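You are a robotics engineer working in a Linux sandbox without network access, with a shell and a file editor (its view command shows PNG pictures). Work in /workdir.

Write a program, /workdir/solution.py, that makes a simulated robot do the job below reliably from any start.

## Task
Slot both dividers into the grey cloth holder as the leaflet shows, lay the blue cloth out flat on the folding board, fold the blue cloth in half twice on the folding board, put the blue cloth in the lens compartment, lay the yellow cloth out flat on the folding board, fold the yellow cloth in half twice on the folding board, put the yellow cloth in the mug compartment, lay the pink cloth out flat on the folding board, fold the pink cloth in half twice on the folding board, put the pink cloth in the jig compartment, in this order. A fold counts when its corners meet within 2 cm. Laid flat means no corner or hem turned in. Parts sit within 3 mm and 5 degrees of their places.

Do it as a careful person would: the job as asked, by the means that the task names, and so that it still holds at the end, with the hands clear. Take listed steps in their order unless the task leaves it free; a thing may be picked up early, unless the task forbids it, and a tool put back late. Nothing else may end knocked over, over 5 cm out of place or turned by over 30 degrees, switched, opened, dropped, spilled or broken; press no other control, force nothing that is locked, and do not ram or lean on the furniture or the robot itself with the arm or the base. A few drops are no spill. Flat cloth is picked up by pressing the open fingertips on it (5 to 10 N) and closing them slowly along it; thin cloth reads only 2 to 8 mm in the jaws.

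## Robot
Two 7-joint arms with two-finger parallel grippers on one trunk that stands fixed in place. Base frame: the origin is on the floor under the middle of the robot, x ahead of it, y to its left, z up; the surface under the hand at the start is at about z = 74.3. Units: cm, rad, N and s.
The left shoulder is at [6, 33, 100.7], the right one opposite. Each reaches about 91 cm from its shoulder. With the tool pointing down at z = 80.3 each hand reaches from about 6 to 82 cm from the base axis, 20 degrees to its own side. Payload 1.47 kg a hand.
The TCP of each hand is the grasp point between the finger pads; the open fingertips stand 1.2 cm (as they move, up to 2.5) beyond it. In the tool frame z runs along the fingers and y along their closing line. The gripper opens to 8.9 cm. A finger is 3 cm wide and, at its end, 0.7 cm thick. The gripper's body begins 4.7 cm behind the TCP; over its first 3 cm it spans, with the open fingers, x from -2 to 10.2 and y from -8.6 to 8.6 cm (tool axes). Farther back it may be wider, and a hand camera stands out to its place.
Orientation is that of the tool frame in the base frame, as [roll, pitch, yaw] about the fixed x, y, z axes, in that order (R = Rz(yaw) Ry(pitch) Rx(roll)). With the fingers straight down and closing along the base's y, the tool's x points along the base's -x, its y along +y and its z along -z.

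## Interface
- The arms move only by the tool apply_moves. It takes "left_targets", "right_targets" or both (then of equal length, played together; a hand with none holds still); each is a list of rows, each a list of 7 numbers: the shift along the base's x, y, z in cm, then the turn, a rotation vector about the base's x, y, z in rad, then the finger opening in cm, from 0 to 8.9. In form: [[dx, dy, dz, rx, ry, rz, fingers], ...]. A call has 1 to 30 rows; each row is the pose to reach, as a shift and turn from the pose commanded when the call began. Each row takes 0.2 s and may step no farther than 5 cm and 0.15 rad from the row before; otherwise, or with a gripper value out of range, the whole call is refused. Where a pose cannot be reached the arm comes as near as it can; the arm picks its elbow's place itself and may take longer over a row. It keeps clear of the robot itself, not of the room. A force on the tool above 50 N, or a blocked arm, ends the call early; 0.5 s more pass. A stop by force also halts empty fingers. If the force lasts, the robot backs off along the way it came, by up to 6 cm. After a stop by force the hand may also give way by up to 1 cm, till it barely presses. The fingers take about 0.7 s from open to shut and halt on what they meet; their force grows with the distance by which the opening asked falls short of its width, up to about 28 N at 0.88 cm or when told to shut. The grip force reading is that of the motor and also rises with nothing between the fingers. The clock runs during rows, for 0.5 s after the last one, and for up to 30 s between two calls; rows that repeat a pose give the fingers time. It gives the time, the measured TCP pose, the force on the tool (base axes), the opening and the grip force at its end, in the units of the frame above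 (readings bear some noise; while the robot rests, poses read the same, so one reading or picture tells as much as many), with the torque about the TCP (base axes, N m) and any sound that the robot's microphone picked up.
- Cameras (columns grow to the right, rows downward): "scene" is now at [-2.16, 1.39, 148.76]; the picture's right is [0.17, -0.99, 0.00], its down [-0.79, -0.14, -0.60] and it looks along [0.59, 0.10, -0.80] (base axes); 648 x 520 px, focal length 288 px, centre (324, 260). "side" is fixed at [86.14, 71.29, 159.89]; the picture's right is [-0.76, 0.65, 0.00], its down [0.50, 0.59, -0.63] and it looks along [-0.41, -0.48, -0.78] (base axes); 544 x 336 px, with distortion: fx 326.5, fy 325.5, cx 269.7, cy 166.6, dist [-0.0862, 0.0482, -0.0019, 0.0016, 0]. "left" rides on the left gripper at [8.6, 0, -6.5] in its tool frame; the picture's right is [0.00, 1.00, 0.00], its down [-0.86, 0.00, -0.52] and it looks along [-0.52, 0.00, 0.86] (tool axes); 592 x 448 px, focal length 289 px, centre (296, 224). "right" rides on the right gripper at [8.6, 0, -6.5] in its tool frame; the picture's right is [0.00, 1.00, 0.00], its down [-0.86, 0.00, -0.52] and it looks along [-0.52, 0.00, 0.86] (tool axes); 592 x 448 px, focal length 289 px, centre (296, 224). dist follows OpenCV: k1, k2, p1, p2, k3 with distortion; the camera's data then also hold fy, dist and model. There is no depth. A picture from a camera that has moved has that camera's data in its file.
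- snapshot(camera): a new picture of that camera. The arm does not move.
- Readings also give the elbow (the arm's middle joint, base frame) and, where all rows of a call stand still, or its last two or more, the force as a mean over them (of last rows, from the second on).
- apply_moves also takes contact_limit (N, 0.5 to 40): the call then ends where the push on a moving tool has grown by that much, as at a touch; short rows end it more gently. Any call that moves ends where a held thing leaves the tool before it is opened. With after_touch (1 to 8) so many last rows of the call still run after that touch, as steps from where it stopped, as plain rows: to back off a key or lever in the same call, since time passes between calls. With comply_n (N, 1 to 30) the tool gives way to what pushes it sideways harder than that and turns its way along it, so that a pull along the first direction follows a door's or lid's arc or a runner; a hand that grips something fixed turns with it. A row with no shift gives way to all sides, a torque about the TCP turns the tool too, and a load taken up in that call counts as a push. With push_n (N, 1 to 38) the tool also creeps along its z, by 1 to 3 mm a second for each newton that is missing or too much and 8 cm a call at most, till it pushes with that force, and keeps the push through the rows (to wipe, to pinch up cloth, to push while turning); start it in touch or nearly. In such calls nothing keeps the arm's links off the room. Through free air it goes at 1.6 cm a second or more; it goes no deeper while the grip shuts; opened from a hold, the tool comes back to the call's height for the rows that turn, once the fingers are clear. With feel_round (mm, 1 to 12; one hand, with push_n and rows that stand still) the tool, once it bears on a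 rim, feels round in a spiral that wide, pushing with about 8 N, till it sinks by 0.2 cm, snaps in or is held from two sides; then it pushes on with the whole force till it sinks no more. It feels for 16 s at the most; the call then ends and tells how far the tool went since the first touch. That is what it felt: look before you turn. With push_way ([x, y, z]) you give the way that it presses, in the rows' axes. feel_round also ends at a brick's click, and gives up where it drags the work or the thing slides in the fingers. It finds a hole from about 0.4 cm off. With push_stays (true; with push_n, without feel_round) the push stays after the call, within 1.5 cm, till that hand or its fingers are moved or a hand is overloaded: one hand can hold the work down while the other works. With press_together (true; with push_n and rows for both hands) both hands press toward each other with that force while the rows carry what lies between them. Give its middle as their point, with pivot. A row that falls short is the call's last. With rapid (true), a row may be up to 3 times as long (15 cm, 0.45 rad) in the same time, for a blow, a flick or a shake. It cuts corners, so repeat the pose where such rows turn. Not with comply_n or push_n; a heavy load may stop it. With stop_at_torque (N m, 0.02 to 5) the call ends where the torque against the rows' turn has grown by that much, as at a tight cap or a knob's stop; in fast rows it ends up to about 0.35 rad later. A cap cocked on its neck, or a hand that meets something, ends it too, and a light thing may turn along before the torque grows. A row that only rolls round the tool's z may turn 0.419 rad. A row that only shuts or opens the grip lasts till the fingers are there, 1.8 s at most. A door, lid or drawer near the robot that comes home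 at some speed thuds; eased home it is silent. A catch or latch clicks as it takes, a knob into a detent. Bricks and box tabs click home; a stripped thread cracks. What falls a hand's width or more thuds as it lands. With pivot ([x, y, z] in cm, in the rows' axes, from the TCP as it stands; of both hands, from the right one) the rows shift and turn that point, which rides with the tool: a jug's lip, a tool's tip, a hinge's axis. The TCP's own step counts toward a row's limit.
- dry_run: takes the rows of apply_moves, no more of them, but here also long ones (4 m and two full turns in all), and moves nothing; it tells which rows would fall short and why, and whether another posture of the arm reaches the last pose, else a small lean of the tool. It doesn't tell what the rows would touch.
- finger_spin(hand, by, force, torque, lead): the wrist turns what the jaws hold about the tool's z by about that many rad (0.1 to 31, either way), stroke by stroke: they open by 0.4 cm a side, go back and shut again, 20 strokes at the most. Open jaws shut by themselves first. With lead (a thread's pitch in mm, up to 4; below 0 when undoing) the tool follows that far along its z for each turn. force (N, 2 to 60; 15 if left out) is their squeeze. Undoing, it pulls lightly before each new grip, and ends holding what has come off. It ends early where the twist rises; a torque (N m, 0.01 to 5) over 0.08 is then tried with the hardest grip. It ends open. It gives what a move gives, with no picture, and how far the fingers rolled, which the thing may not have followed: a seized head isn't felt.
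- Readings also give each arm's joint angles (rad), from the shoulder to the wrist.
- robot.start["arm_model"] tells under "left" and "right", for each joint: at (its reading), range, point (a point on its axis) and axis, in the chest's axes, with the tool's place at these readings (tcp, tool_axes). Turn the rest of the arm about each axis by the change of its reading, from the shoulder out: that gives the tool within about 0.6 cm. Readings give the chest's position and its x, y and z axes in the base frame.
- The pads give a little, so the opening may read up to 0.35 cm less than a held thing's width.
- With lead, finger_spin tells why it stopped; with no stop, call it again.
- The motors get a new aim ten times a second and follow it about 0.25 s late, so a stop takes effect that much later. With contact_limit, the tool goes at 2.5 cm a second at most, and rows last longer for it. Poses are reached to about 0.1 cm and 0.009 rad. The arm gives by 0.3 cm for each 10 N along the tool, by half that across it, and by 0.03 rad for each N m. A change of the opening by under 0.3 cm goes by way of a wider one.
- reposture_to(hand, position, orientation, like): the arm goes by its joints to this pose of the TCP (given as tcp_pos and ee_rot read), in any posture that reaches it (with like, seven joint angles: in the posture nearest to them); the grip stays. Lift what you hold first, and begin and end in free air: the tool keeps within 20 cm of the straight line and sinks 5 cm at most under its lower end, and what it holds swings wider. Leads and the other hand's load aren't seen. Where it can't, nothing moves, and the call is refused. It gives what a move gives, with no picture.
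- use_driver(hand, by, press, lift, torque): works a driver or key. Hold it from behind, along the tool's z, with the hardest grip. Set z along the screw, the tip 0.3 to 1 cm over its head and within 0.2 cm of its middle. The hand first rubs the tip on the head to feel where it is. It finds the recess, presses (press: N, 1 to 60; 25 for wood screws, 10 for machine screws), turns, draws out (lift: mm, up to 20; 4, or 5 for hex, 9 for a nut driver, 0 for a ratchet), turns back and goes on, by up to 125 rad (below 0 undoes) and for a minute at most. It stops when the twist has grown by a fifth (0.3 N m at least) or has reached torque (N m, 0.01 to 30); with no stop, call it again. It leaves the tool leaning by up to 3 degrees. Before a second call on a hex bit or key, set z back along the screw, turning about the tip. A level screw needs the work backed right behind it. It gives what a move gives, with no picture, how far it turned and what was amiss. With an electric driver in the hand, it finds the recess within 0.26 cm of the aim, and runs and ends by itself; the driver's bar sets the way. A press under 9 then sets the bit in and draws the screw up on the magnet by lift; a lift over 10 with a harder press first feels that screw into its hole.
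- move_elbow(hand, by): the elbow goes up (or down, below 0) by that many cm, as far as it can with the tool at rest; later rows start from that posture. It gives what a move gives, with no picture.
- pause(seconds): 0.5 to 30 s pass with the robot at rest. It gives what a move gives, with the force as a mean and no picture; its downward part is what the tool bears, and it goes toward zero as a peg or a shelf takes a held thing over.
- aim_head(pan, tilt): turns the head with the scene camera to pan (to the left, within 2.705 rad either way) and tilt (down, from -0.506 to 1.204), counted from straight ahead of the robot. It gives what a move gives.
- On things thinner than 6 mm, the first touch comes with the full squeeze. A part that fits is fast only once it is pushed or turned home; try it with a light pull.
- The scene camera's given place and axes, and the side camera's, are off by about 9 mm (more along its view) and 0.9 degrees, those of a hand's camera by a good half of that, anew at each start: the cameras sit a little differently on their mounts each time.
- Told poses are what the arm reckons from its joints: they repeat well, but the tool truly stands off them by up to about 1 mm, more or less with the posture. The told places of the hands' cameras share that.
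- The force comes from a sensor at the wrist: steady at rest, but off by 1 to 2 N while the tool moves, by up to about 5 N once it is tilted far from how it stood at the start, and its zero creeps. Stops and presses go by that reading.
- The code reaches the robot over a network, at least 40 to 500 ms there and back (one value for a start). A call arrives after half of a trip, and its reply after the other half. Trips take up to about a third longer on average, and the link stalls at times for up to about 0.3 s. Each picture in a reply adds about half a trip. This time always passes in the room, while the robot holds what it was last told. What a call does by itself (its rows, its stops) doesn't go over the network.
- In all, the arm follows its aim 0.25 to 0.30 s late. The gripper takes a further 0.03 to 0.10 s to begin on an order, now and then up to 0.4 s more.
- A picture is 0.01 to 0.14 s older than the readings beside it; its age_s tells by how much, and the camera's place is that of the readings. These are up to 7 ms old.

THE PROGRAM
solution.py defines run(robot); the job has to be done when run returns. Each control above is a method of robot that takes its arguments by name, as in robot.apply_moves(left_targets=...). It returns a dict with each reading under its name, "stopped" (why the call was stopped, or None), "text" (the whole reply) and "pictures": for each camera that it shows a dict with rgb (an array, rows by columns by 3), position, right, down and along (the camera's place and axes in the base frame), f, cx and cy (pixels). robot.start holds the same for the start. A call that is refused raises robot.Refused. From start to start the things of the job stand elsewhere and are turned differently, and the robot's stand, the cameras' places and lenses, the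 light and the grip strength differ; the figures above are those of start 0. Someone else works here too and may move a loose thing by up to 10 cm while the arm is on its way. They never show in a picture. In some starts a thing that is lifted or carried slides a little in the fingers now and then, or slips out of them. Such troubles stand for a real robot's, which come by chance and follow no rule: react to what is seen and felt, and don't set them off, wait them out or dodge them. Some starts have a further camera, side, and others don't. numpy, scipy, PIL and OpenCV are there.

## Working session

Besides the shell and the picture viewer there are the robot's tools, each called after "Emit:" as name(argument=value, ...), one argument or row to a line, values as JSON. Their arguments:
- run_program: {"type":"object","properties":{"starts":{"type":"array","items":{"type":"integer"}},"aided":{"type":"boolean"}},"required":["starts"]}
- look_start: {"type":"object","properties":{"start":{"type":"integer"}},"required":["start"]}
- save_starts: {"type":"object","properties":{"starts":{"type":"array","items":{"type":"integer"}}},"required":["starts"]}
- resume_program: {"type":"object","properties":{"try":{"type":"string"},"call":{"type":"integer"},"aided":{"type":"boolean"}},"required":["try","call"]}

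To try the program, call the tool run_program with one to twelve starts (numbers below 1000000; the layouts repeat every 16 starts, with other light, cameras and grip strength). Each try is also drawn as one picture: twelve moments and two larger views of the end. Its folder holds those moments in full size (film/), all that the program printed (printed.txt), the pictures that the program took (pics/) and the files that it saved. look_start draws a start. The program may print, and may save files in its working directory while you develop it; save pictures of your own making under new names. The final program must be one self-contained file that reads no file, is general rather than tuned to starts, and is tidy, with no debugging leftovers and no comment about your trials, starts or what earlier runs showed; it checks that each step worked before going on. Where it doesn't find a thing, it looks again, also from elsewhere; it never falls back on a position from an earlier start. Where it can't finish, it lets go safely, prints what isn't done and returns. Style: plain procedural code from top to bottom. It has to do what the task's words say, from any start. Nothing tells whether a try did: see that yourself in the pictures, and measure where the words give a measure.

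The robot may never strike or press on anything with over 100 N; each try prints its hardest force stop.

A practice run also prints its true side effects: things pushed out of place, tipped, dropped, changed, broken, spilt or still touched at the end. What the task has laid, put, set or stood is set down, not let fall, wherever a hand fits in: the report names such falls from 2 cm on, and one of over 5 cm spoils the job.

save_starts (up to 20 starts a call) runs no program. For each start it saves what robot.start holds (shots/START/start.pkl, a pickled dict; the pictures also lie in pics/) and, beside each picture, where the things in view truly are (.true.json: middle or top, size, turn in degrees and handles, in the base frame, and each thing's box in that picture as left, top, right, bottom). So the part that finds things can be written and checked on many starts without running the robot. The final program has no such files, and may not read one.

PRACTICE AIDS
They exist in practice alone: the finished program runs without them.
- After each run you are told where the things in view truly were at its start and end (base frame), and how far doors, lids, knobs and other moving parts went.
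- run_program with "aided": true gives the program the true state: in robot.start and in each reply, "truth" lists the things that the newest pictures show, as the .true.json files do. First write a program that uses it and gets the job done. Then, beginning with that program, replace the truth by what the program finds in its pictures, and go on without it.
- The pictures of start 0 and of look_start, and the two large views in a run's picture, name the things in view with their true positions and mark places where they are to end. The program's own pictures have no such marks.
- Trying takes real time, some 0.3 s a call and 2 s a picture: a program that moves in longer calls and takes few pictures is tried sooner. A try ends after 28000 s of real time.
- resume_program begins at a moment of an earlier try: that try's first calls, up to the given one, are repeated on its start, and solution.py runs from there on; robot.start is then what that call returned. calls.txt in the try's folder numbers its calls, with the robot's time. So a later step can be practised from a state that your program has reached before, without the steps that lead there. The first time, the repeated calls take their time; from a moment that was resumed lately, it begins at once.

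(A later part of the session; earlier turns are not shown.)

```bash
cd /workdir && cat src/50_cloth.py
```

```text
# ---------------------------------------------------------------- finding and gripping cloth

V = {}  #D


def on_board(job, xy):
    """Board coordinates of a point or of points."""
    return (np.asarray(xy)[..., :2] - job["board"][:2]) @ np.column_stack(
        [heading(job["board"][3]), heading(job["board"][3] + np.pi / 2)])


def board_point(job, x, y):
    return from_frame(job["board"], [x, y, 0])[:2]


def holder_gap(job, xy):
    """How far a point lies outside the holder."""
    return np.abs(into_frame(job["holder"], [*xy[:2], 0])[:2]).max() - HOLDER / 2


def ground(job, xy):
    """The height of the board or the table at a point."""
    return job["board"][2] if np.abs(on_board(job, xy)).max() < BOARD / 2 + 1 else job["table"]


def nearer_hand(job, xy):
    """The hand on whose side of the board a point lies; on the board, the one that reaches it better."""
    aside = on_board(job, xy)[1]
    if abs(aside) > BOARD / 2:
        return "left" if aside > 0 else "right"
    return min(HANDS, key=lambda h: abs(np.linalg.norm(xy[:2] - job["shoulder"][h][:2]) - 47))


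def seen_whole(view, outline, z):
    """True if neither the picture's border nor the open fingers cut the outline."""
    pixels = project(view, np.column_stack([outline, np.full(len(outline), z)]))
    aside, low = ((pixels - [view["cx"], view["cy"]]) / view["f"]).T
    return in_picture(view, pixels, 4).all() and not np.any((low > 0.13) & (np.abs(aside) > 0.3))


def find_cloth(job, colour, place=None, height=46.0, above=0.2):
    """The cloth's outline, from a close look at where it should be, or else wherever it is."""
    z = job["board"][2] + above

    def finder(view):
        return cloth_outline(view, colour, z)

    for _ in range(5):
        if place is None:
            park(job)
            outline = head_search(job, finder)
            if outline is None:
                outline = hand_search(job, finder, from_frame(job["board"], SEARCH_PLACES))
            if outline is None:
                break
        else:
            hand = nearer_hand(job, place)
            park(job, [OTHER[hand]])
            view = look_at(job, hand, [*place, z], height)
            outline = finder(view)
            if outline is not None and seen_whole(view, outline, z):
                others = (cloth_outline(view, other, z) for other in LABELS if other != colour)
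                job["others"] = [other for other in others if other is not None]
                return outline
            height = min(height + 6, 58)
        place = None if outline is None else (outline.min(axis=0) + outline.max(axis=0)) / 2
    raise Unfinished("it is not to be seen")


def still_there(job, hand, colour, outline):
    """True if the cloth round the waiting hand lies as the outline says."""
    view = look(job, hand)
    q = job["pose"][hand]
    middle = q[:2] + heading(q[3])
    points = level_grid(middle - 6, middle + 6, job["board"][2] + 0.4, 1)
    share, seen = resample(view, cloth_share(view, colour), points)
    seen &= project(view, points)[..., 1] < view["cy"] + 0.1 * view["f"]
    depths = np.array([depth_in(outline, point) for point in points[seen]])
    return np.sum(((share[seen] > 0.5) != (depths > 0)) & (np.abs(depths) > 1.0)) < 5


def leaning_along(job, hand, q):
    """The pose, leaning as far as the arm needs, but so that both fingertips stay at one height."""
    way = heading(q[3]) * np.sign(np.cos(q[3] - azimuth(job, hand, q)))
    leant = [changed(q, lean=q[4:6] + lean * way) for lean in np.arange(0, 0.3, 0.03)]
    return next((p for p in leant if stretch(job, hand, p) < ARM_LENGTH - 1.2), None)


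def reaching(job, hand, q):
    leant = leaning_along(job, hand, q)
    return within_reach(job, hand, q) if leant is None else leant


def work_fingers(job, hand, openings, drift, force):
    """Go through these openings while pressing down; the hand shifts by the drift for each cm that they grow."""
    rows = [[*(w - job["opening"][hand]) * np.append(drift, 0), 0, 0, 0, w] for w in openings]
    send(job, {hand: rows}, push_n=force, push_way=DOWN)


def holds_cloth(job, hands):
    return all(0.02 < job["reply"][h + "_opening"] < 2.2 for h in hands)


def hover(job, grips):
    """Bring the open hands over their grips. Two hands swerve apart on the way."""
    ways = {h: [reaching(job, h, changed(q, by=(0, 0, 10)))] for h, q in grips.items()}
    if len(ways) == 2:
        for hand, way in ways.items():
            way.insert(0, changed((job["pose"][hand] + way[0]) / 2, by=4 * outer_side(hand, job["board"][3])))
    return move(job, ways, hold=1)


def pinch(job, hand, grip, drift):
    """Press the open fingers on the cloth and shut them. True if they then hold some."""
    above = 4.5 if holder_gap(job, grip) > 2 else 8
    if not move(job, {hand: changed(reaching(job, hand, grip), by=(0, 0, above))}):
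        return False
    touch_down(job, hand, grip[2] - 1.0, step=0.4)
    work_fingers(job, hand, np.clip(np.arange(grip[6] + 1, -2, -0.5), 0, grip[6]), drift, 5.5)
    return holds_cloth(job, [hand])


def holding_pose(job, hand, xy, z, yaw, lean):
    """The shut pose whose lowest point is at this height."""
    q = reaching(job, hand, pose(xy, z, yaw, lean))
    return changed(q, by=(0, 0, np.abs(tool_axes(q)[2, :2]) @ (FINGER / 2, 0.7)))


def let_cloth_go(job, hands, opening=4.5):
    """Open the fingers just clear of what is under them and take the hands up."""
    rise(job, hands, job["board"][2] + 0.8)
    move(job, {h: changed(commanded(job, h), opening=max(opening, job["opening"][h])) for h in hands}, hold=3)
    clear_cloth(job, hands)


def clear_cloth(job, hands):
    rise(job, hands, job["board"][2] + 5, step=1.5)
    rise(job, hands, job["board"][2] + 11)


def set_down(job, poses, force):
    """Bring the fingertips down on the cloth at these poses. True if the hands got there."""
    if not (hover(job, poses) and move(job, {h: changed(q, by=(0, 0, 2.5)) for h, q in poses.items()})):
        return False
    for hand, q in poses.items():
        touch_down(job, hand, q[2] - 1.8, force, step=0.4)
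    return True


def pin_down(job, hand):
    set_fingers(job, [hand], job["opening"][hand], 3, push_n=9, push_way=DOWN, push_stays=True)


def slide(job, ways):
    """Press the fingertips on the cloth at their first poses and slide it along through the others."""
    ways = {h: [reaching(job, h, q) for q in way] for h, way in ways.items()}
    park(job, [h for h in HANDS if h not in ways])
    if set_down(job, {h: way[0] for h, way in ways.items()}, 4):
        ways = {h: [changed(q, z=job["pose"][h][2]) for q in way[:1] * 3 + way] for h, way in ways.items()}
        move(job, ways, step=1.0, turn=0.1, hold=1, push_n=6, push_way=DOWN)
    clear_cloth(job, ways)


def shove(job, point, along, goal, turn):
    """Slide and turn the cloth under one hand, with both open fingertips on the board, in line along a direction."""
    hand, limit = nearer_hand(job, goal), BOARD / 2 - 1 - 4.75 * np.abs(heading(along - job["board"][3]))
    yaw = wrapped(along + np.pi / 2, azimuth(job, hand, goal) - turn / 2, np.pi)
    first = pose(board_point(job, *np.clip(on_board(job, point), -limit, limit)), job["board"][2], yaw, opening=8.5)
    slide(job, {hand: [first, changed(swung(first, np.append(point, 0), turn * UP), by=goal - point)]})


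def stroke(job, hand, pin, start, end):
    """Pin the cloth under the other hand and wipe over it lightly, easing off at the end so that it doesn't snap back."""
    yaw = wrapped(bearing(end - start) - SIDE[hand] * np.pi / 2, job["board"][3])
    if set_down(job, {h: reaching(job, h, pose(xy, ground(job, xy), yaw)) for h, xy in ((OTHER[hand], pin), (hand, start))}, 2):
        pin_down(job, OTHER[hand])
        way = [changed(job["pose"][hand], xy=xy) for xy in (start, end, end - 0.3 * unit(end - start))]
        move(job, {hand: way}, step=max(np.linalg.norm(end - start) / 24, 0.3), push_n=2.5, push_way=DOWN)
        mark(job, DBG["colour"], "stroked")  #D
    clear_cloth(job, HANDS)


def room_on(job, outline, direction):
    """How far one can go from the middle of the cloth while staying well on it and on the board."""
    middle = middle_of(outline)
    return next(r for r in np.arange(0, BOARD, 0.5) if depth_in(outline, middle + r * direction) < 2.5
                or np.abs(on_board(job, middle + r * direction)).max() > BOARD / 2 - 1.5)


def swivel(job, outline, turn):
    """Turn the cloth and bring it to the middle of the board, under both hands if there is room for them."""
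    farthest = ((outline - middle_of(outline)) @ heading(job["board"][3] - turn)).max()
    centre, parts = board_point(job, min(CLOTH / 2 - farthest, 0), 0), int(abs(turn) / 1.9) + 1
    turn /= parts
    for _ in range(parts):
        middle = middle_of(outline)
        yaws = job["board"][3] - turn / 2 + (0.95 - abs(turn) / 2) * np.linspace(-1, 1, 7)
        yaw = max(yaws, key=lambda a: sum(room_on(job, outline, outer_side(h, a)) for h in HANDS))
        room = {h: min(room_on(job, outline, outer_side(h, yaw)), 12) for h in HANDS}
        if sum(room.values()) < HANDS_APART + 2:
            shove(job, middle, yaw + np.pi / 2, centre, turn)
        else:
            slide(job, {h: [pose(middle + t * (centre - middle) + room[h] * outer_side(h, yaw + t * turn),
                                 job["board"][2], yaw + t * turn) for t in np.linspace(0, 1, 13)] for h in HANDS})
        outline = centre + (outline - middle) @ np.array([heading(turn), heading(turn + np.pi / 2)])


# ---------------------------------------------------------------- laying a cloth out

def grab(job, hand, outline, point):
    """Pinch a crumpled cloth just inside a corner of its outline. True if it is held."""
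    around = outline[np.linalg.norm(outline - point, axis=1) < 7].mean(axis=0)
    inward = bearing(0.8 * around + 0.2 * middle_of(outline) - point)
    xy = point + 3.6 * heading(inward)
    grip = pose(xy, ground(job, xy), wrapped(inward + np.pi / 2, azimuth(job, hand, xy), np.pi), opening=4.0)
    park(job, [OTHER[hand]])
    if hover(job, {hand: grip}) and pinch(job, hand, grip, (0, 0)):
        mark(job, DBG["colour"], "pinched")  #D
        return True
    let_cloth_go(job, [hand])
    return False


def drag(job, hand, way, turn):
    """Pull the held cloth along points (x, y, height) of the board, turning the hand, and smooth the pinch out."""
    yaws = job["pose"][hand][3] + turn * np.minimum(np.linspace(0, 1.5, len(way)), 1)
    points = from_frame(job["board"], way)
    if move(job, {hand: [reaching(job, hand, pose(p, p[2], yaw)) for p, yaw in zip(points, yaws)]}, step=2.2):
        closing = outer_side(hand, yaws[-1])
        touch_down(job, hand, job["table"] - 0.3)
        work_fingers(job, hand, [0.7] * 3 + list(np.arange(0.7, 5, 0.35)) + [4.5],
                     closing * np.sign(closing @ (points[-1] - points[-2])[:2]) / 2, 5)
    let_cloth_go(job, [hand])


def apart_from_others(job, point):
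    """How far a point is from the other cloths, including what may be hidden of them."""
    return min((-depth_in(cv2.convexHull(o.astype(np.float32)), point) for o in job["others"]), default=99.0)


def leading_point(job, outline, towards, attempt):
    """A point of the outline by which to pull the cloth that way: a corner if there is one, away from other cloths."""
    middle = middle_of(outline)
    choice = [(c["place"], c["flaw"]) for c in corners_of(outline)] + [(point, 1.7) for point in outline[::25]]
    costs = [flaw - 2.5 * unit(point - middle) @ unit(towards) + max(9 - apart_from_others(job, point), 0) / 2
             for point, flaw in choice]
    return choice[np.argsort(costs)[attempt // 2 % 3]][0]


def fetch_cloth(job, outline, attempt):
    """Drag a cloth from the table on to the board, which also pulls it open."""
    middle = middle_of(outline)
    hand = nearer_hand(job, middle)
    side = SIDE[hand]
    point = leading_point(job, outline, heading(job["board"][3] - side * 2.0), attempt)
    if grab(job, hand, outline, point):
        x, y = on_board(job, job["pose"][hand])
        way = [(x, y - side, 1.2), (min(x, 6), min(y * side - 3, 18) * side, 1.2), (7, 10 * side, 1.2),
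               (7, 4 * side, 1.2), (-1, -4 * side, 1.2), (-7.5, -10.5 * side, 1.1)]
        drag(job, hand, way, wrapped(job["board"][3] - side * 2.36 - bearing(point - middle)))


def pull_open(job, outline, attempt):
    """Draw a corner of a bunched cloth out as far as the board allows, having made room for that."""
    middle = middle_of(outline)
    point = leading_point(job, outline, heading(2.4 * attempt), 0)
    way = on_board(job, point) - on_board(job, middle)
    end = 12 * way / np.abs(way).max()
    shift = board_point(job, *-0.45 * end) - middle
    shove(job, middle, bearing(point - middle), middle + shift, 0)
    hand = nearer_hand(job, job["board"])
    if grab(job, hand, outline + shift, point + shift):
        start = on_board(job, job["pose"][hand])
        drag(job, hand, [(*start, 2), (*(start + end) / 2, 3), (*end, 1.2)], 0)


def wall_gap(job, xy):
    """How far a point is from the holder's walls and from the dividers that are in it."""
    local = np.abs(into_frame(job["holder"], [*xy[:2], 0])[:2])
    return max(holder_gap(job, xy), min(*local[:job["slotted"]], *HOLDER / 2 - local))


def free_spot(job, outline):
    """Where a cloth that lies in or on the holder can be pinched clear of the walls, and the hand's yaw for it."""
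    middle = middle_of(outline)
    choice = [middle + share * (point - middle) for share in (0, 0.3, 0.6) for point in outline[::40]]
    xy = max(choice, key=lambda p: min(wall_gap(job, p), 6) + min(depth_in(outline, p), 2.5))
    return xy, max(job["holder"][3] + np.array([0, np.pi / 2]),
                   key=lambda a: min(wall_gap(job, xy + 3 * outer_side(h, a)) for h in HANDS))


def lift_out(job, xy, leading):
    """Pinch a cloth in the holder and lay it on the board without turning it, moving in the leading direction."""
    hand = nearer_hand(job, xy)
    grip = pose(xy, ground(job, xy), wrapped(leading, azimuth(job, hand, xy), np.pi), opening=4.5)
    park(job, [OTHER[hand]])
    if hover(job, {hand: grip}) and pinch(job, hand, grip, (0, 0)):
        mark(job, DBG["colour"], "pinched")  #D
        start, way = on_board(job, xy), heading(leading - job["board"][3])
        course = [(*start - 4 * way, 9), (*start - 4 * way, HANG + 3)]
        drag(job, hand, course + [(*x * way, z) for x, z in ((-12, HANG + 3), (-12, 19), (-3, 12), (5, 5), (10, 1.5))], 0)
    else:
        let_cloth_go(job, [hand])


def hook(job, hand, point, inward, thickest):
    """Pin the cloth with one finger and sweep the other in over its edge, lower each time.

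    True once it catches something that is no thicker than this."""
    xy = point + 1.4 * heading(inward)
    grip = pose(xy, ground(job, xy), wrapped(inward + np.pi / 2, azimuth(job, hand, xy), np.pi), opening=5.6)
    park(job, [OTHER[hand]])
    hover(job, {hand: grip})
    for roll in (0.14, 0.1, 0.07, 0.045, 0.02, 0, -0.03):
        if pinch(job, hand, changed(grip, lean=-roll * heading(inward)), -heading(inward) / 2):
            V["roll"] = roll; mark(job, DBG["colour"], "hooked")  #D
            if job["reply"][hand + "_opening"] < thickest:
                return True
            work_fingers(job, hand, np.arange(1, 5.7, 0.4), -heading(inward) / 2, 4)
            break
        rise(job, [hand], grip[2] + 3)
    clear_cloth(job, [hand])
    return False


def point_on_side(outline, side, share):
    a, b = edge_towards(quadrangle(outline), side)[:2]
    return outline[np.linalg.norm(outline - (a + share * (b - a)), axis=1).argmin()]


def peel(job, colour, side, layers=1, share=0.5):
    """Open a fold: make room, hook the upper layers at a share of one side and turn them back across the cloth."""
    outline = find_cloth(job, colour, job["board"][:2])
    mark(job, colour, "peel")  #D
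    middle, way = middle_of(outline), heading(side - job["board"][3])
    end = -12.5 * way
    shift = (board_point(job, *-end) - point_on_side(outline, side, share)) @ heading(side)
    shove(job, middle, side + np.pi / 2, board_point(job, *(on_board(job, middle) @ way + shift) * way), 0)
    hand = nearer_hand(job, job["board"])
    for aside, thickest in ((0, 0.3 * layers), (0.17, 0.3 * layers), (-0.17, 2)):
        outline = find_cloth(job, colour, job["board"][:2])
        if hook(job, hand, point_on_side(outline, side, share + aside), side + np.pi, thickest):
            start = on_board(job, job["pose"][hand])
            height = np.linalg.norm(end - start) / 3
            course = (0.02, 2), (0.3, height), (0.6, height), (1, 1.3)
            drag(job, hand, [(*start + t * (end - start), z) for t, z in course], 0)
            return


def hem_grips(job, ends):
    """Both hands' grips at the ends of a hem, and how far apart they are once shut.

    The fingers close along the hem, or aslant as far as it takes to keep the hands apart."""
    span, inward = np.linalg.norm(ends[1] - ends[0]), bearing(ends[1] - ends[0]) + np.pi / 2
    along = np.clip((span - HANDS_APART) / 2, INSET, BITE)
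    across = np.sqrt(BITE ** 2 + INSET ** 2 - along ** 2)
    slant = np.pi / 2 * (BITE - along) / (BITE - INSET)
    grips = {}
    for hand, corner in zip(("right", "left"), ends):
        yaw = wrapped(inward + np.pi, job["board"][3]) + SIDE[hand] * slant
        xy = corner + across * heading(inward) + along * heading(inward + SIDE[hand] * np.pi / 2)
        grips[hand] = pose(xy + 2 * outer_side(hand, yaw), ground(job, xy), yaw, opening=4.0)
    return grips, span - 2 * along


def outer_side(hand, yaw):
    """The direction from the inner finger to the outer one, of a hand that holds a hem."""
    return heading(yaw + SIDE[hand] * np.pi / 2)


def take_hem(job, colour, outline, grips):
    """Pinch the cloth with each hand, the inner finger staying put, and raise it a little. Unless both hold it, it is let go."""
    if not (hover(job, grips) and all(still_there(job, h, colour, outline) for h in HANDS)):
        return False
    for hand, grip in grips.items():
        for _ in range(2):
            if pinch(job, hand, grip, outer_side(hand, grip[3]) / 2):
                break
            rise(job, [hand], grip[2] + 5.5)
    if holds_cloth(job, HANDS):
        mark(job, colour, "pinched")  #D
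        back = -heading(np.mean([job["pose"][h][3] for h in HANDS]))
        move(job, {h: changed(job["pose"][h], by=(*2 * back, 4)) for h in HANDS}, step=1.5)
        if holds_cloth(job, HANDS):
            return True
        move(job, {h: changed(job["pose"][h], by=-2 * back, z=grips[h][2] + 1) for h in HANDS}, step=1.5)
    let_cloth_go(job, HANDS)
    return False


def draw_out(job, apart, course, lean=0.0):
    """Lift the hem that the hands hold, set it square across the board and take it along a course of (x, height)."""
    outward = np.mean([job["pose"][h][3] for h in HANDS])
    rising = min(job["pose"][h][2] for h in HANDS) < job["board"][2] + 10
    ways = {}
    for hand in HANDS:
        q = job["pose"][hand]
        points = from_frame(job["board"], [(x, SIDE[hand] * apart / 2, z) for x, z in course])
        way = [changed(q, by=-4 * heading(outward), z=job["board"][2] + 12)] if rising else []
        way += [pose(p, p[2], q[3] + job["board"][3] - outward, lean * heading(job["board"][3])) for p in points]
        ways[hand] = [reaching(job, hand, p) for p in way]
    if not move(job, ways, step=2.2):
        move(job, {h: ways[h][-1:] for h in HANDS}, step=2.2)


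def shake(job):
    """Swing the cloth that hangs from both hands to and fro, so that its creases fall open."""
    rows = [[*x * heading(job["board"][3]), 0, 0, 0, 0, 0] for x in (3, 6, 0, -6, 0, 6, 0, -6, 0, 4, 0, -2, 0, 0, 0, 0)]
    mark(job, DBG["colour"], "hang")  #D
    send(job, {h: rows for h in HANDS}, rapid=True)
    mark(job, DBG["colour"], "shaken")  #D


def pull_pleat(job, hand, first):
    """Open the fingers on the cloth, the inner one staying put, and ease off so that it doesn't snap back."""
    openings = [first] * 3 + list(np.arange(first, 4.65, 0.35)) + [4.6, 4.2]
    work_fingers(job, hand, openings, outer_side(hand, job["pose"][hand][3]) / 2, 3)


def steer_hem(job, middle, yaw, apart, course):
    """Take the held hem near its place, by stages of (slack, distance before the place, height, step)."""
    for slack, back, height, step in course:
        places = {h: middle + (apart - slack) / 2 * outer_side(h, yaw) - back * heading(yaw) for h in HANDS}
        yaws = {h: job["pose"][h][3] + yaw - np.mean([job["pose"][g][3] for g in HANDS]) for h in HANDS}
        move(job, {h: holding_pose(job, h, places[h], job["board"][2] + height, yaws[h], -0.03 * outer_side(h, yaws[h]))
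                   for h in HANDS}, step=step)
        mark(job, DBG["colour"], "steer %.1f %.1f" % (slack, back))  #D


def lay_hem(job, middle, yaw, apart, height, pulls):
    """Set the pinches down with their flaps trailing outward. In turn one hand pins the cloth, the other flattens it."""
    steer_hem(job, middle, yaw, apart, [(0, 0.3, height + 1.4, 0.9), (1.6, 0, height + 0.5, 0.4), (0, 0, height + 0.35, 0.4)])
    mark(job, DBG["colour"], "held")  #D
    for hand in HANDS:
        touch_down(job, hand, job["table"] - 0.3)
    for first, hand in zip((0.7, 0.7, 2.4, 2.4), pulls):
        pin_down(job, OTHER[hand])
        if job["opening"][hand] > first:
            lifted = changed(job["pose"][hand], by=(0, 0, 1.6))
            closer = changed(lifted, by=(first - lifted[6]) / 2 * outer_side(hand, lifted[3]), opening=first)
            move(job, {hand: [lifted, lifted, closer, closer, changed(closer, by=(0, 0, -1.3))]}, step=0.8)
            touch_down(job, hand, job["table"] - 0.3, force=2)
        pull_pleat(job, hand, first)
        mark(job, DBG["colour"], "pull %s %d" % (hand, first))  #D
    mark(job, DBG["colour"], "open")  #D
    clear_cloth(job, HANDS)


def tauten(job, apart, spare):
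    """Hold the cloth up and draw the hands apart by the spare length, or till its hem is taut. How far apart they are then."""
    pulls = []
    for width in np.linspace(apart, apart + spare, round(spare / 0.7) + 1):
        draw_out(job, width, [(-8, HANG + 5)])
        pulls.append(sum(-outer_side(h, job["board"][3]) @ job["reply"][h + "_wrist_force"][:2] for h in HANDS))
        if pulls[-1] > min(pulls) + 3:
            draw_out(job, apart, [(-8, HANG + 5)])
            break
        apart = width
    V["pulls"] = rnd(pulls); V["spare"] = rnd(spare); mark(job, DBG["colour"], "taut")  #D
    return apart


def spread(job, apart, spare):
    """Shake the held cloth out, wipe its lower end up over the table's edge and draw it out flat over the board."""
    front, end = job["front"], CLOTH / 2 - 3
    room = min(np.linalg.norm(board_point(job, front, 0) - job["shoulder"][h][:2]) - 12.5 for h in HANDS)
    behind, apart = front - np.clip(room, 0, 5), tauten(job, apart, spare)
    shake(job)
    draw_out(job, apart, [(behind, HANG + 4), (behind, HANG), (behind + 2, HANG - 8)], -0.2)
    draw_out(job, apart, [(front + 7, HANG - 8), (front + 13, HANG - 6), (end - 5, 6), (end - 1.5, 2.5)])
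    lay_hem(job, board_point(job, end, 0), job["board"][3], apart, 0, HANDS * 2)


def turn_to_far_side(job, edge):
    """The turn of the cloth that would make this edge its far one."""
    return wrapped(job["board"][3] + np.pi / 2 - bearing(edge["ends"][1] - edge["ends"][0]))


def in_both_hands_reach(job, edge):
    corners = on_board(job, edge["ends"])
    return (abs(turn_to_far_side(job, edge)) < 0.75 and np.abs(corners[:, 0]).max() < BOARD / 2 + 1
            and min(apart_from_others(job, corner) for corner in edge["ends"]) > 2
            and min(holder_gap(job, corner) for corner in edge["ends"]) > 3)


def best_edge(job, outline, favour, whim):
    """The edge by which to spread the cloth, or None. One within reach has a favour; so has one that runs along the whim."""
    return min(edges_of(outline), default=None,
               key=lambda edge: edge["flaw"] + 0.05 * abs(turn_to_far_side(job, edge))
               - favour * in_both_hands_reach(job, edge) - whim @ unit(edge["ends"][1] - edge["ends"][0]))


def lay_out(job, colour, folded):
    """Work on the cloth, which may have been folded before, till it lies flat and square on the board. Its outline then."""
    spreads = turns = near_misses = stalls = widest = 0
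    for attempt in itertools.takewhile(lambda _: job["reply"]["time"] < PATIENCE, itertools.count()):
        outline = find_cloth(job, colour, job["board"][:2] if folded or attempt else None)
        middle, area = middle_of(outline), area_of(outline) / CLOTH ** 2
        flat = lies_flat(outline, np.clip(near_misses / 6 - 0.3, 0, 1))
        near_misses += lies_flat(outline, 1)
        if abs(area - widest) > (0.04 if area > widest else 0.2):
            widest, stalls = area, 0
        favour = 3 if flat or turns else 0.2 if not spreads else -1 if area > 0.85 else -3
        edge = best_edge(job, outline, favour, 0.3 * np.clip(stalls - (area > 0.8), 0, 4) * heading(2.4 * attempt))
        if holder_gap(job, middle) <= 2:
            mark(job, colour, "unfold")  #D
            lift_out(job, *free_spot(job, outline))
        elif np.abs(on_board(job, middle)).max() > BOARD / 2:
            mark(job, colour, "fetch")  #D
            fetch_cloth(job, outline, attempt)
        elif area < 0.55 and (stalls % 7 == 6 or folded and not stalls and fills(outline, (CLOTH, CLOTH / 2 - 0.5), 2.6)):
            peel(job, colour, job["board"][3] + stalls // 7 * np.pi / 2)
            spreads, stalls, turns = 0, stalls + 1, 0
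        elif edge is None or turns > 2 or area < 0.8 and stalls % 7 in (3, 6):
            mark(job, colour, "pull")  #D
            pull_open(job, outline, attempt)
            spreads, stalls, turns = 0, stalls + 1, 0
        elif not in_both_hands_reach(job, edge) or flat and np.abs(on_board(job, outline)).max() > BOARD / 2:
            mark(job, colour, "turn%.1f" % turn_to_far_side(job, edge))  #D
            swivel(job, outline, turn_to_far_side(job, edge))
            spreads, turns = 0, turns + 1
        elif flat:
            mark(job, colour, "end")  #D
            return outline
        else:
            mark(job, colour, "spread")  #D
            grips, apart = hem_grips(job, edge["ends"])
            if take_hem(job, colour, outline, grips):
                spread(job, apart - 0.4, max(CLOTH - edge["span"], 0))
            spreads, stalls, turns = spreads + 1, stalls + 1, 0
    raise Unfinished("it would not lie flat in good time")
```

```bash
cd /workdir && cat src/45_outline.py; cat exp/dbg.py; cat exp/c3.py; cat exp/e29.py; cat d47.py; cat t16.py
```

```text
# ---------------------------------------------------------------- the shape of a cloth

def cross(a, b):
    return a[..., 0] * b[..., 1] - a[..., 1] * b[..., 0]


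def area_of(outline):
    return cross(outline, np.roll(outline, -1, axis=0)).sum() / 2


def depth_in(outline, point):
    """How far a point lies inside an outline; below zero outside."""
    return cv2.pointPolygonTest(outline.astype(np.float32), (float(point[0]), float(point[1])), True)


def blurred_within(image, part, blur):
    """The image, blurred with no regard to what lies outside a part of it."""
    return cv2.GaussianBlur(image * part, (0, 0), blur) / (cv2.GaussianBlur(part, (0, 0), blur) + 1e-4)


def cloth_share(view, colour):
    """Per pixel, the part of it that is covered by something of the cloth's colour."""
    sure = colourfulness(view, colour) > (0.45 if colour == "yellow" else 0.25)
    sure = cv2.morphologyEx(sure.astype(np.uint8), cv2.MORPH_OPEN, np.ones((3, 3)))
    tint = cv2.GaussianBlur(view["rgb"].astype(np.float32), (0, 0), 0.6) @ np.float32(TINTS[colour])
    inner, outer = cv2.erode(sure, np.ones((5, 5))), 1 - cv2.dilate(sure, np.ones((7, 7)))
    high, low = (blurred_within(tint, np.float32(part), 2.5) for part in (inner, outer))
    share = np.clip((tint - low) / np.maximum(high - low, 12), 0, 1)
    return np.where(inner | outer, inner, share).astype(np.float32)


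def evenly_spaced(outline):
    """The outline, smoothed, running anticlockwise, with a point every millimetre."""
    outline = gaussian_filter1d(outline[::int(np.sign(area_of(outline)))], 1.5, axis=0, mode="wrap")
    closed = np.vstack([outline, outline[:1]])
    run = np.append(0, np.cumsum(np.linalg.norm(np.diff(closed, axis=0), axis=1)))
    return np.transpose([np.interp(np.arange(0, run[-1], 0.1), run, c) for c in closed.T])


def cloth_outline(view, colour, z):
    """The outline of the cloth as if it lay at this height, or None. Labels and table legs are too slim for it."""
    share = cloth_share(view, colour)
    points = level_grid((5, -110), (110, 100), z, 2)
    covered = (resample(view, share, points)[0] > 0.5).astype(np.uint8)
    depth = cv2.distanceTransform(covered, cv2.DIST_L2, 5) / 2
    if depth.max() < 3.3:
        return None
    parts = cv2.connectedComponents(covered)[1]
    rough = points[(parts == parts.flat[depth.argmax()]) & (depth > 2.2), :2]
    fine = level_grid(rough.min(axis=0) - 8, rough.max(axis=0) + 8, z, 10)
    outline = patches(resample(view, share, fine)[0] > 0.5, 0)[0]
    return evenly_spaced(fine[outline[:, 1], outline[:, 0], :2])


def fitted_line(points):
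    """A point on the best line through these points, its direction along them, and their scatter."""
    middle = points.mean(axis=0)
    way = np.linalg.svd(points - middle, full_matrices=False)[2][0]
    way *= np.sign((points[-1] - points[0]) @ way)
    return middle, way, np.std(cross(points - middle, way))


def stretch_of(outline, first, last):
    return outline.take(range(first, last if last > first else last + len(outline)), axis=0, mode="wrap")


def corners_of(outline):
    """The outline's corners in turn. Their flaw is 0 if sharp and square, and about 1 if doubtful."""
    before, after = outline - np.roll(outline, 25, axis=0), np.roll(outline, -25, axis=0) - outline
    bend = gaussian_filter1d(np.arctan2(cross(before, after), (before * after).sum(axis=1)), 2, mode="wrap")
    found = []
    for i in np.flatnonzero((bend > 0.5) & (bend == maximum_filter1d(bend, 51, mode="wrap"))):
        a, into, rough_a = fitted_line(stretch_of(outline, i - 55, i - 10))
        b, out, rough_b = fitted_line(stretch_of(outline, i + 10, i + 55))
        place = a + into * cross(b - a, out) / max(cross(into, out), 0.3)
        blunt = np.linalg.norm(stretch_of(outline, i - 15, i + 15) - place, axis=1).min()
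        askew = np.arctan2(cross(into, out), into @ out) - np.pi / 2
        flaw = np.linalg.norm([askew / 0.6, blunt / 1.2, rough_a / 0.35, rough_b / 0.35])
        found.append({"index": i, "place": place if blunt < 0.7 else outline[i], "flaw": min(flaw, 1.5)})
    return found


def edges_of(outline):
    """The long stretches between two corners, with a flaw that is low for a whole edge of the cloth."""
    found = []
    for first, last in itertools.permutations(corners_of(outline), 2):
        chord = last["place"] - first["place"]
        between = stretch_of(outline, first["index"], last["index"])
        bulge = np.abs(cross(between - first["place"], unit(chord))).max()
        spare = np.linalg.norm(chord) - CLOTH
        misfit = spare / 1.5 if spare > 0 else min(-spare / 5, 0.7 - spare / 15)
        if HANDS_APART + 3 < np.linalg.norm(chord) and bulge < 6:
            found.append({"ends": (first["place"], last["place"]), "span": np.linalg.norm(chord),
                          "flaw": np.linalg.norm([first["flaw"], last["flaw"], bulge / 3, misfit])})
    return found


def quadrangle(outline):
    """The four-sided figure that fits an outline: its corners, anticlockwise."""
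    box = cv2.boxPoints(cv2.minAreaRect(outline.astype(np.float32)))
    ends = sorted(np.linalg.norm(outline - corner, axis=1).argmin() for corner in box)
    sides = [stretch_of(outline, first, last) for first, last in zip(ends, np.roll(ends, -1))]
    found = []
    for before, after in zip(sides[-1:] + sides[:-1], sides):
        (a, into, _), (b, out, _) = fitted_line(before[-70:][:62]), fitted_line(after[:70][-62:])
        found.append(a + into * cross(b - a, out) / max(cross(into, out), 0.3))
    return np.array(found)


def edge_towards(figure, direction):
    """The figure's corners, beginning with the two of the side that faces a direction."""
    middles = (figure + np.roll(figure, -1, axis=0)) / 2 - figure.mean(axis=0)
    return np.roll(figure, -np.argmax([unit(middle) @ heading(direction) for middle in middles]), axis=0)


def side_lengths(figure):
    return np.linalg.norm(np.roll(figure, -1, axis=0) - figure, axis=1)


def fills(outline, sides, slack):
    """True if the outline is that of a rectangle with these two sides, or one that is shorter by up to the slack."""
    figure = quadrangle(outline)
    missing = max(-depth_in(outline, corner) for corner in figure)
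    spare = np.sort(side_lengths(figure)) - np.repeat(sorted(sides), 2)
    return (area_of(outline) > np.prod(np.subtract(sides, 0.58 * slack)) and missing < slack / 2
            and -slack < spare.min() and spare.max() < slack / 2)


def lies_flat(outline, leeway=0.0):
    """True if the outline is that of the whole cloth, with no corner or hem turned in."""
    box = cv2.boxPoints(cv2.minAreaRect(outline.astype(np.float32)))
    diagonals = [unit(corner - box.mean(axis=0)) for corner in box]
    tips = np.array([outline[(outline @ way).argmax()] for way in diagonals])
    blunt = max(np.ptp(cross(outline[(tip - outline) @ way < 1], way)) for tip, way in zip(tips, diagonals))
    return (area_of(outline) > (0.915 - 0.025 * leeway) * CLOTH ** 2 and blunt < 3.4 + 0.6 * leeway
            and side_lengths(tips).min() > CLOTH - 2.3 - 0.6 * leeway)


def layer_corners(view, colour, place, outward):
    """The corners that show of a folded cloth's layers, near a place where they point in a direction.

    Those that stick out are tips of the outline. That of the top layer is where two edges meet that shade what is below."""
    points = level_grid(place[:2] - 8, place[:2] + 8, place[2], 15)
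    covered = cv2.fillPoly(np.zeros(points.shape[:2], np.float32),
                           patches(resample(view, cloth_share(view, colour), points)[0] > 0.5, 0)[:1], 1)
    inner = cv2.erode(covered, np.ones((3, 3)))
    light = resample(view, np.log(view["rgb"].astype(np.float32).max(axis=2) + 5), points)[0]
    fine, coarse, rim = (np.dstack(np.gradient(image)[::-1]) for image in (
        blurred_within(light, inner, 1.2), blurred_within(light, inner, 3.5), cv2.GaussianBlur(covered, (0, 0), 1.2)))
    grain = np.median(np.append(np.abs(fine - coarse)[inner > 0], 0))
    sharp = np.clip(1 - 1.25 * np.linalg.norm(coarse, axis=2) / (np.linalg.norm(fine, axis=2) + 1e-6), 0, 1)
    edges = np.float32(fine * (sharp * inner)[..., None] / max(0.005, 3 * grain) + 6 * rim)
    arms = np.zeros((2, *light.shape))
    for (arm, side), askew in itertools.product(zip(arms, (1, -1)), np.linspace(-0.4, 0.4, 13)):
        facing, line = outward + side * np.pi / 4 + askew, np.zeros((101, 101), np.float32)
        cv2.line(line, (50, 50), np.int32(50.5 + 49 * heading(facing + side * np.pi / 2)), 1)
        np.maximum(arm, cv2.filter2D(np.clip(-edges @ heading(facing), 0, 1), -1, line / line.sum()), out=arm)
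    disc = cv2.getStructuringElement(cv2.MORPH_ELLIPSE, (15, 15))
    near = np.linalg.norm(points - place, axis=2) < 4.5

    def peaks(image, least):
        return points[near & (image > least) & (image == cv2.dilate(image, np.ones((7, 7)))), :2]

    squares = sorted(peaks(cv2.GaussianBlur(arms.min(axis=0), (0, 0), 1.2), 0.65), key=lambda p: p @ heading(outward))
    return [*squares[:1], *peaks(covered * cv2.filter2D(1 - covered, -1, disc / disc.sum()), 0.6)]


def gap_between(corners):
    """How far the farthest two of these corners lie apart."""
    return max((np.linalg.norm(a - b) for a in corners for b in corners), default=CLOTH)


import time, pickle, builtins
def log(*a):
    with open("log.txt", "a") as f: f.write(" ".join(map(str, a)) + "\n")
def rnd(a, n=2): return np.round(np.asarray(a, float), n).tolist()
DBG = {"n": 0, "truth": None, "calls": 0}
_send = send
def send(job, rows, **options):
    import inspect
    t = time.time()
    r = _send(job, rows, **options)
    DBG["truth"] = r.get("truth") or DBG["truth"]; DBG["calls"] += 1
    who = ">".join([f.function for f in inspect.stack(0)[1:5] if f.function not in ("move", "g", "<module>", "_run_code", "_run_module_as_main")][:2][::-1])
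    s = f"  #{DBG['calls']} [{who}] t={r['time']}"
    for h in rows:
        s += f" | {h[0]} {rnd(job['pose'][h][:6])} F={r[h+'_wrist_force']} o={r[h+'_opening']} g={r[h+'_grasp_force']}"
        if DBG.get("joints"): s += f" T={r[h+'_ft_torque']} j={rnd(r[h+'_joint angles'])}"
    extra = [l[:170] for l in r["text"].split("\n") if not l.startswith(("time", "stops so far", "left_", "right_", "chest", "head pan", "left joints", "right joints"))]
    extra = ["TOUCH" if "changed by as much as was asked" in e else "!! " + e for e in extra]
    log(s, *extra)
    if DBG.get('show'): show(DBG['show'])
    return r
_photo = photo
def photo(job, camera):
    r = job["robot"].snapshot(camera=camera); DBG["calls"] += 1
    p = dict(r["pictures"][camera], camera=camera)
    DBG["truth"] = r.get("truth") or DBG["truth"]
    DBG["n"] += 1
    p["id"] = DBG["n"]
    d = dict(p, truth=r.get("truth"), mount={h: m.copy() for h, m in job["mount"].items()}, pose={h: q.copy() for h, q in job["pose"].items()}, tag=DBG.get("tag"),
             known={k: job[k] for k in ("board", "holder", "shoulder", "tint") if k in job})
    d["rgb"] = cv2.imencode(".png", p["rgb"])[1]
    pickle.dump(d, open(f"p{DBG['n']:03d}.pkl", "wb"))
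    log(f"  #{DBG['calls']} photo p{DBG['n']:03d} {camera} {DBG.get('tag')}")
    return p
def truth(name):
    T = DBG["truth"]
    for t in (T["things"] if isinstance(T, dict) else T or []):
        if t["name"] == name: return t
def show(name):
    t = truth(name)
    log("   TRUTH", name, None if t is None else {k: t[k] for k in t if k not in ("name", "box", "size")})
def short(r):
    if isinstance(r, np.ndarray): return rnd(r) if r.size < 20 else r.shape
    if isinstance(r, (float, np.floating)): return round(float(r), 2)
    if isinstance(r, np.bool_): return bool(r)
    if isinstance(r, (tuple, list)): return [short(x) for x in r[:6]]
    if isinstance(r, dict): return "view" if "rgb" in r else "job" if "robot" in r else {k: short(x) for k, x in r.items()}
    return r
def traced(*names):
    for name in names:
        def wrap(f, name):
            def g(*a, **k):
                old = DBG.get("tag"); DBG["tag"] = name
                try: r = f(*a, **k)
                finally: DBG["tag"] = old
                log("@" + name, *[x for x in a if isinstance(x, str)], "->", str(short(r)).replace(",", "").replace("'", "")[:300]); return r
            return g
        globals()[name] = wrap(globals()[name], name)
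def layout():
    return int(np.argmin(np.linalg.norm(np.array([[50.0, 13.5, 42.8, 45.5], [50.0, -1.5, 42.3, 26.6], [40.0, -21.5, 33.3, 11.3], [50.0, 13.5, 42.8, 45.9], [45.0, -6.5, 35.3, 20.9], [45.0, 3.5, 35.7, 30.3], [50.0, 3.5, 42.0, 37.3], [45.0, -1.5, 37.6, 30.0], [45.0, 3.5, 39.4, 35.0], [45.0, 3.5, 37.0, 34.0], [45.0, 3.5, 38.0, 36.1], [45.0, 3.5, 36.4, 34.9], [50.0, 13.5, 40.8, 45.5], [40.0, -31.5, 34.0, 3.1], [50.0, 8.5, 44.8, 41.0], [55.0, 3.5, 50.0, 34.2]]) - (truth("folding board")["top"][:2] + truth("blue cloth")["centre"][:2]), axis=1)))
import os, json
START = int(os.getcwd().split("start")[-1].split("_")[0]) if "start" in os.getcwd() else 0
def mark(job, c, tag):
    t = truth(c + " cloth")
    if t is None: return
    with open("marks.jsonl", "a") as f:
        f.write(json.dumps(dict(start=START, c=c, round=DBG.get("round", 0), call=DBG["calls"], pic=DBG["n"], stage=DBG.get("stage"), tag=tag, K=rnd(np.array(t["own_corners"]) - job["board"][:3]), open=t["lies_open"], top=round(t["top_z"] - 74.3, 1),
            hands={h: rnd(job["pose"][h][:3] - job["board"][:3]) + [job["reply"][h + "_opening"]] for h in HANDS}, V=V, t=job["reply"]["time"])) + "\n")
def snap(job, hands, tag):
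    old = DBG.get("tag"); DBG["tag"] = "z " + tag
    for h in hands: photo(job, h)
    DBG["tag"] = old
def stage(name, c):
    DBG["stage"] = name; DBG["colour"] = c; DBG["tag"] = name + " " + c
def closeup(job, hand, c, xy, tag):
    old = DBG.get("tag"); DBG["tag"] = "c " + tag + " " + c
    look_at(job, hand, [*xy, job["board"][2]], 19)
    DBG["tag"] = old
def corners(c): return np.array(truth(c + " cloth")["own_corners"])[:, :2]
END = 2600
def variants(job, colour, n): pass
_find_cloth = find_cloth
def find_cloth(job, *a):
    if job["reply"]["time"] > END: raise Unfinished("time")
    return _find_cloth(job, *a)
from st import *
R=[]
for n in sys.argv[1].split(','):
  for name,L,t in rounds(n):
    if ('F1','match') not in t: continue
    m=t['F1','match']; K=m['K'][idx(t)]
    for k,(lo,top,sg) in enumerate(((K[0],K[1],1),(K[3],K[2],-1))):
        S=np.array(m['V']['stacks'][k]); e=D(S) if len(S) else 9
        R.append((e,np.linalg.norm((lo-top)[:2]),(top-lo)[0],(top-lo)[1]*sg,name[3],m['V']['neat']==('left','right')[k],int(name[4])))
lone=sorted(r[1:5] for r in R if r[0]<.35)
print(len(R),len(lone),' '.join('%.1f(%.1f,%.1f)%s'%r for r in lone))
print('others bad',' '.join('%.1f/%.1f'%r[:2] for r in R if r[0]>=.35 and r[1]-r[0]>.4))
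for neat in (True,False):
  for c in 'byp':
    A=np.array([r[2:4] for r in R if r[5]==neat and r[4]==c]); print(neat,c,len(A),np.median(A,0).round(2),A.std(0).round(2))
  for first in (1,0):
    A=np.array([r[2:4] for r in R if r[5]==neat and (r[6]==0)==first]); print(neat,'first' if first else 'redo',len(A),np.median(A,0).round(2),A.std(0).round(2))
from t13 import *
from st import rounds,idx
def matches(runs):
  for n in runs:
    for name,L,t in rounds(n):
      for m in L:
        if m['tag']!='match': continue
        K=m['K'][idx(t)]
        for k,(G,sg) in enumerate(((K[:2],1),(K[:1:-1],-1))):
            p=load(f"runs/{n:03d}_start{m['start']}/p{m['pic']-1+k:03d}.pkl"); G=G+p['known']['board'][:3]
            yield f"{name} {m['pic']-1+k} M",m['c'],p,G,np.array([G[0,0],G[0,1]-.7*sg,74.7]),sg*np.pi/4
if __name__=='__main__':
    N=[int(a) for a in sys.argv[1].split(',')]
    R=[show(*x,k=19,half=5) for x in list(closeups(N,sys.argv[2].split(',')))+list(matches(N))]
    print(len(R),' '.join(f'{a:.1f}/{b:.1f}' for a,b,_,_ in sorted(R,key=lambda r:-abs(r[0]-r[1]))[:20]))
    mont([r[3] for r in sorted(R,key=lambda r:-abs(r[0]-r[1]))[:16]],'view/a.png',8,1)
```

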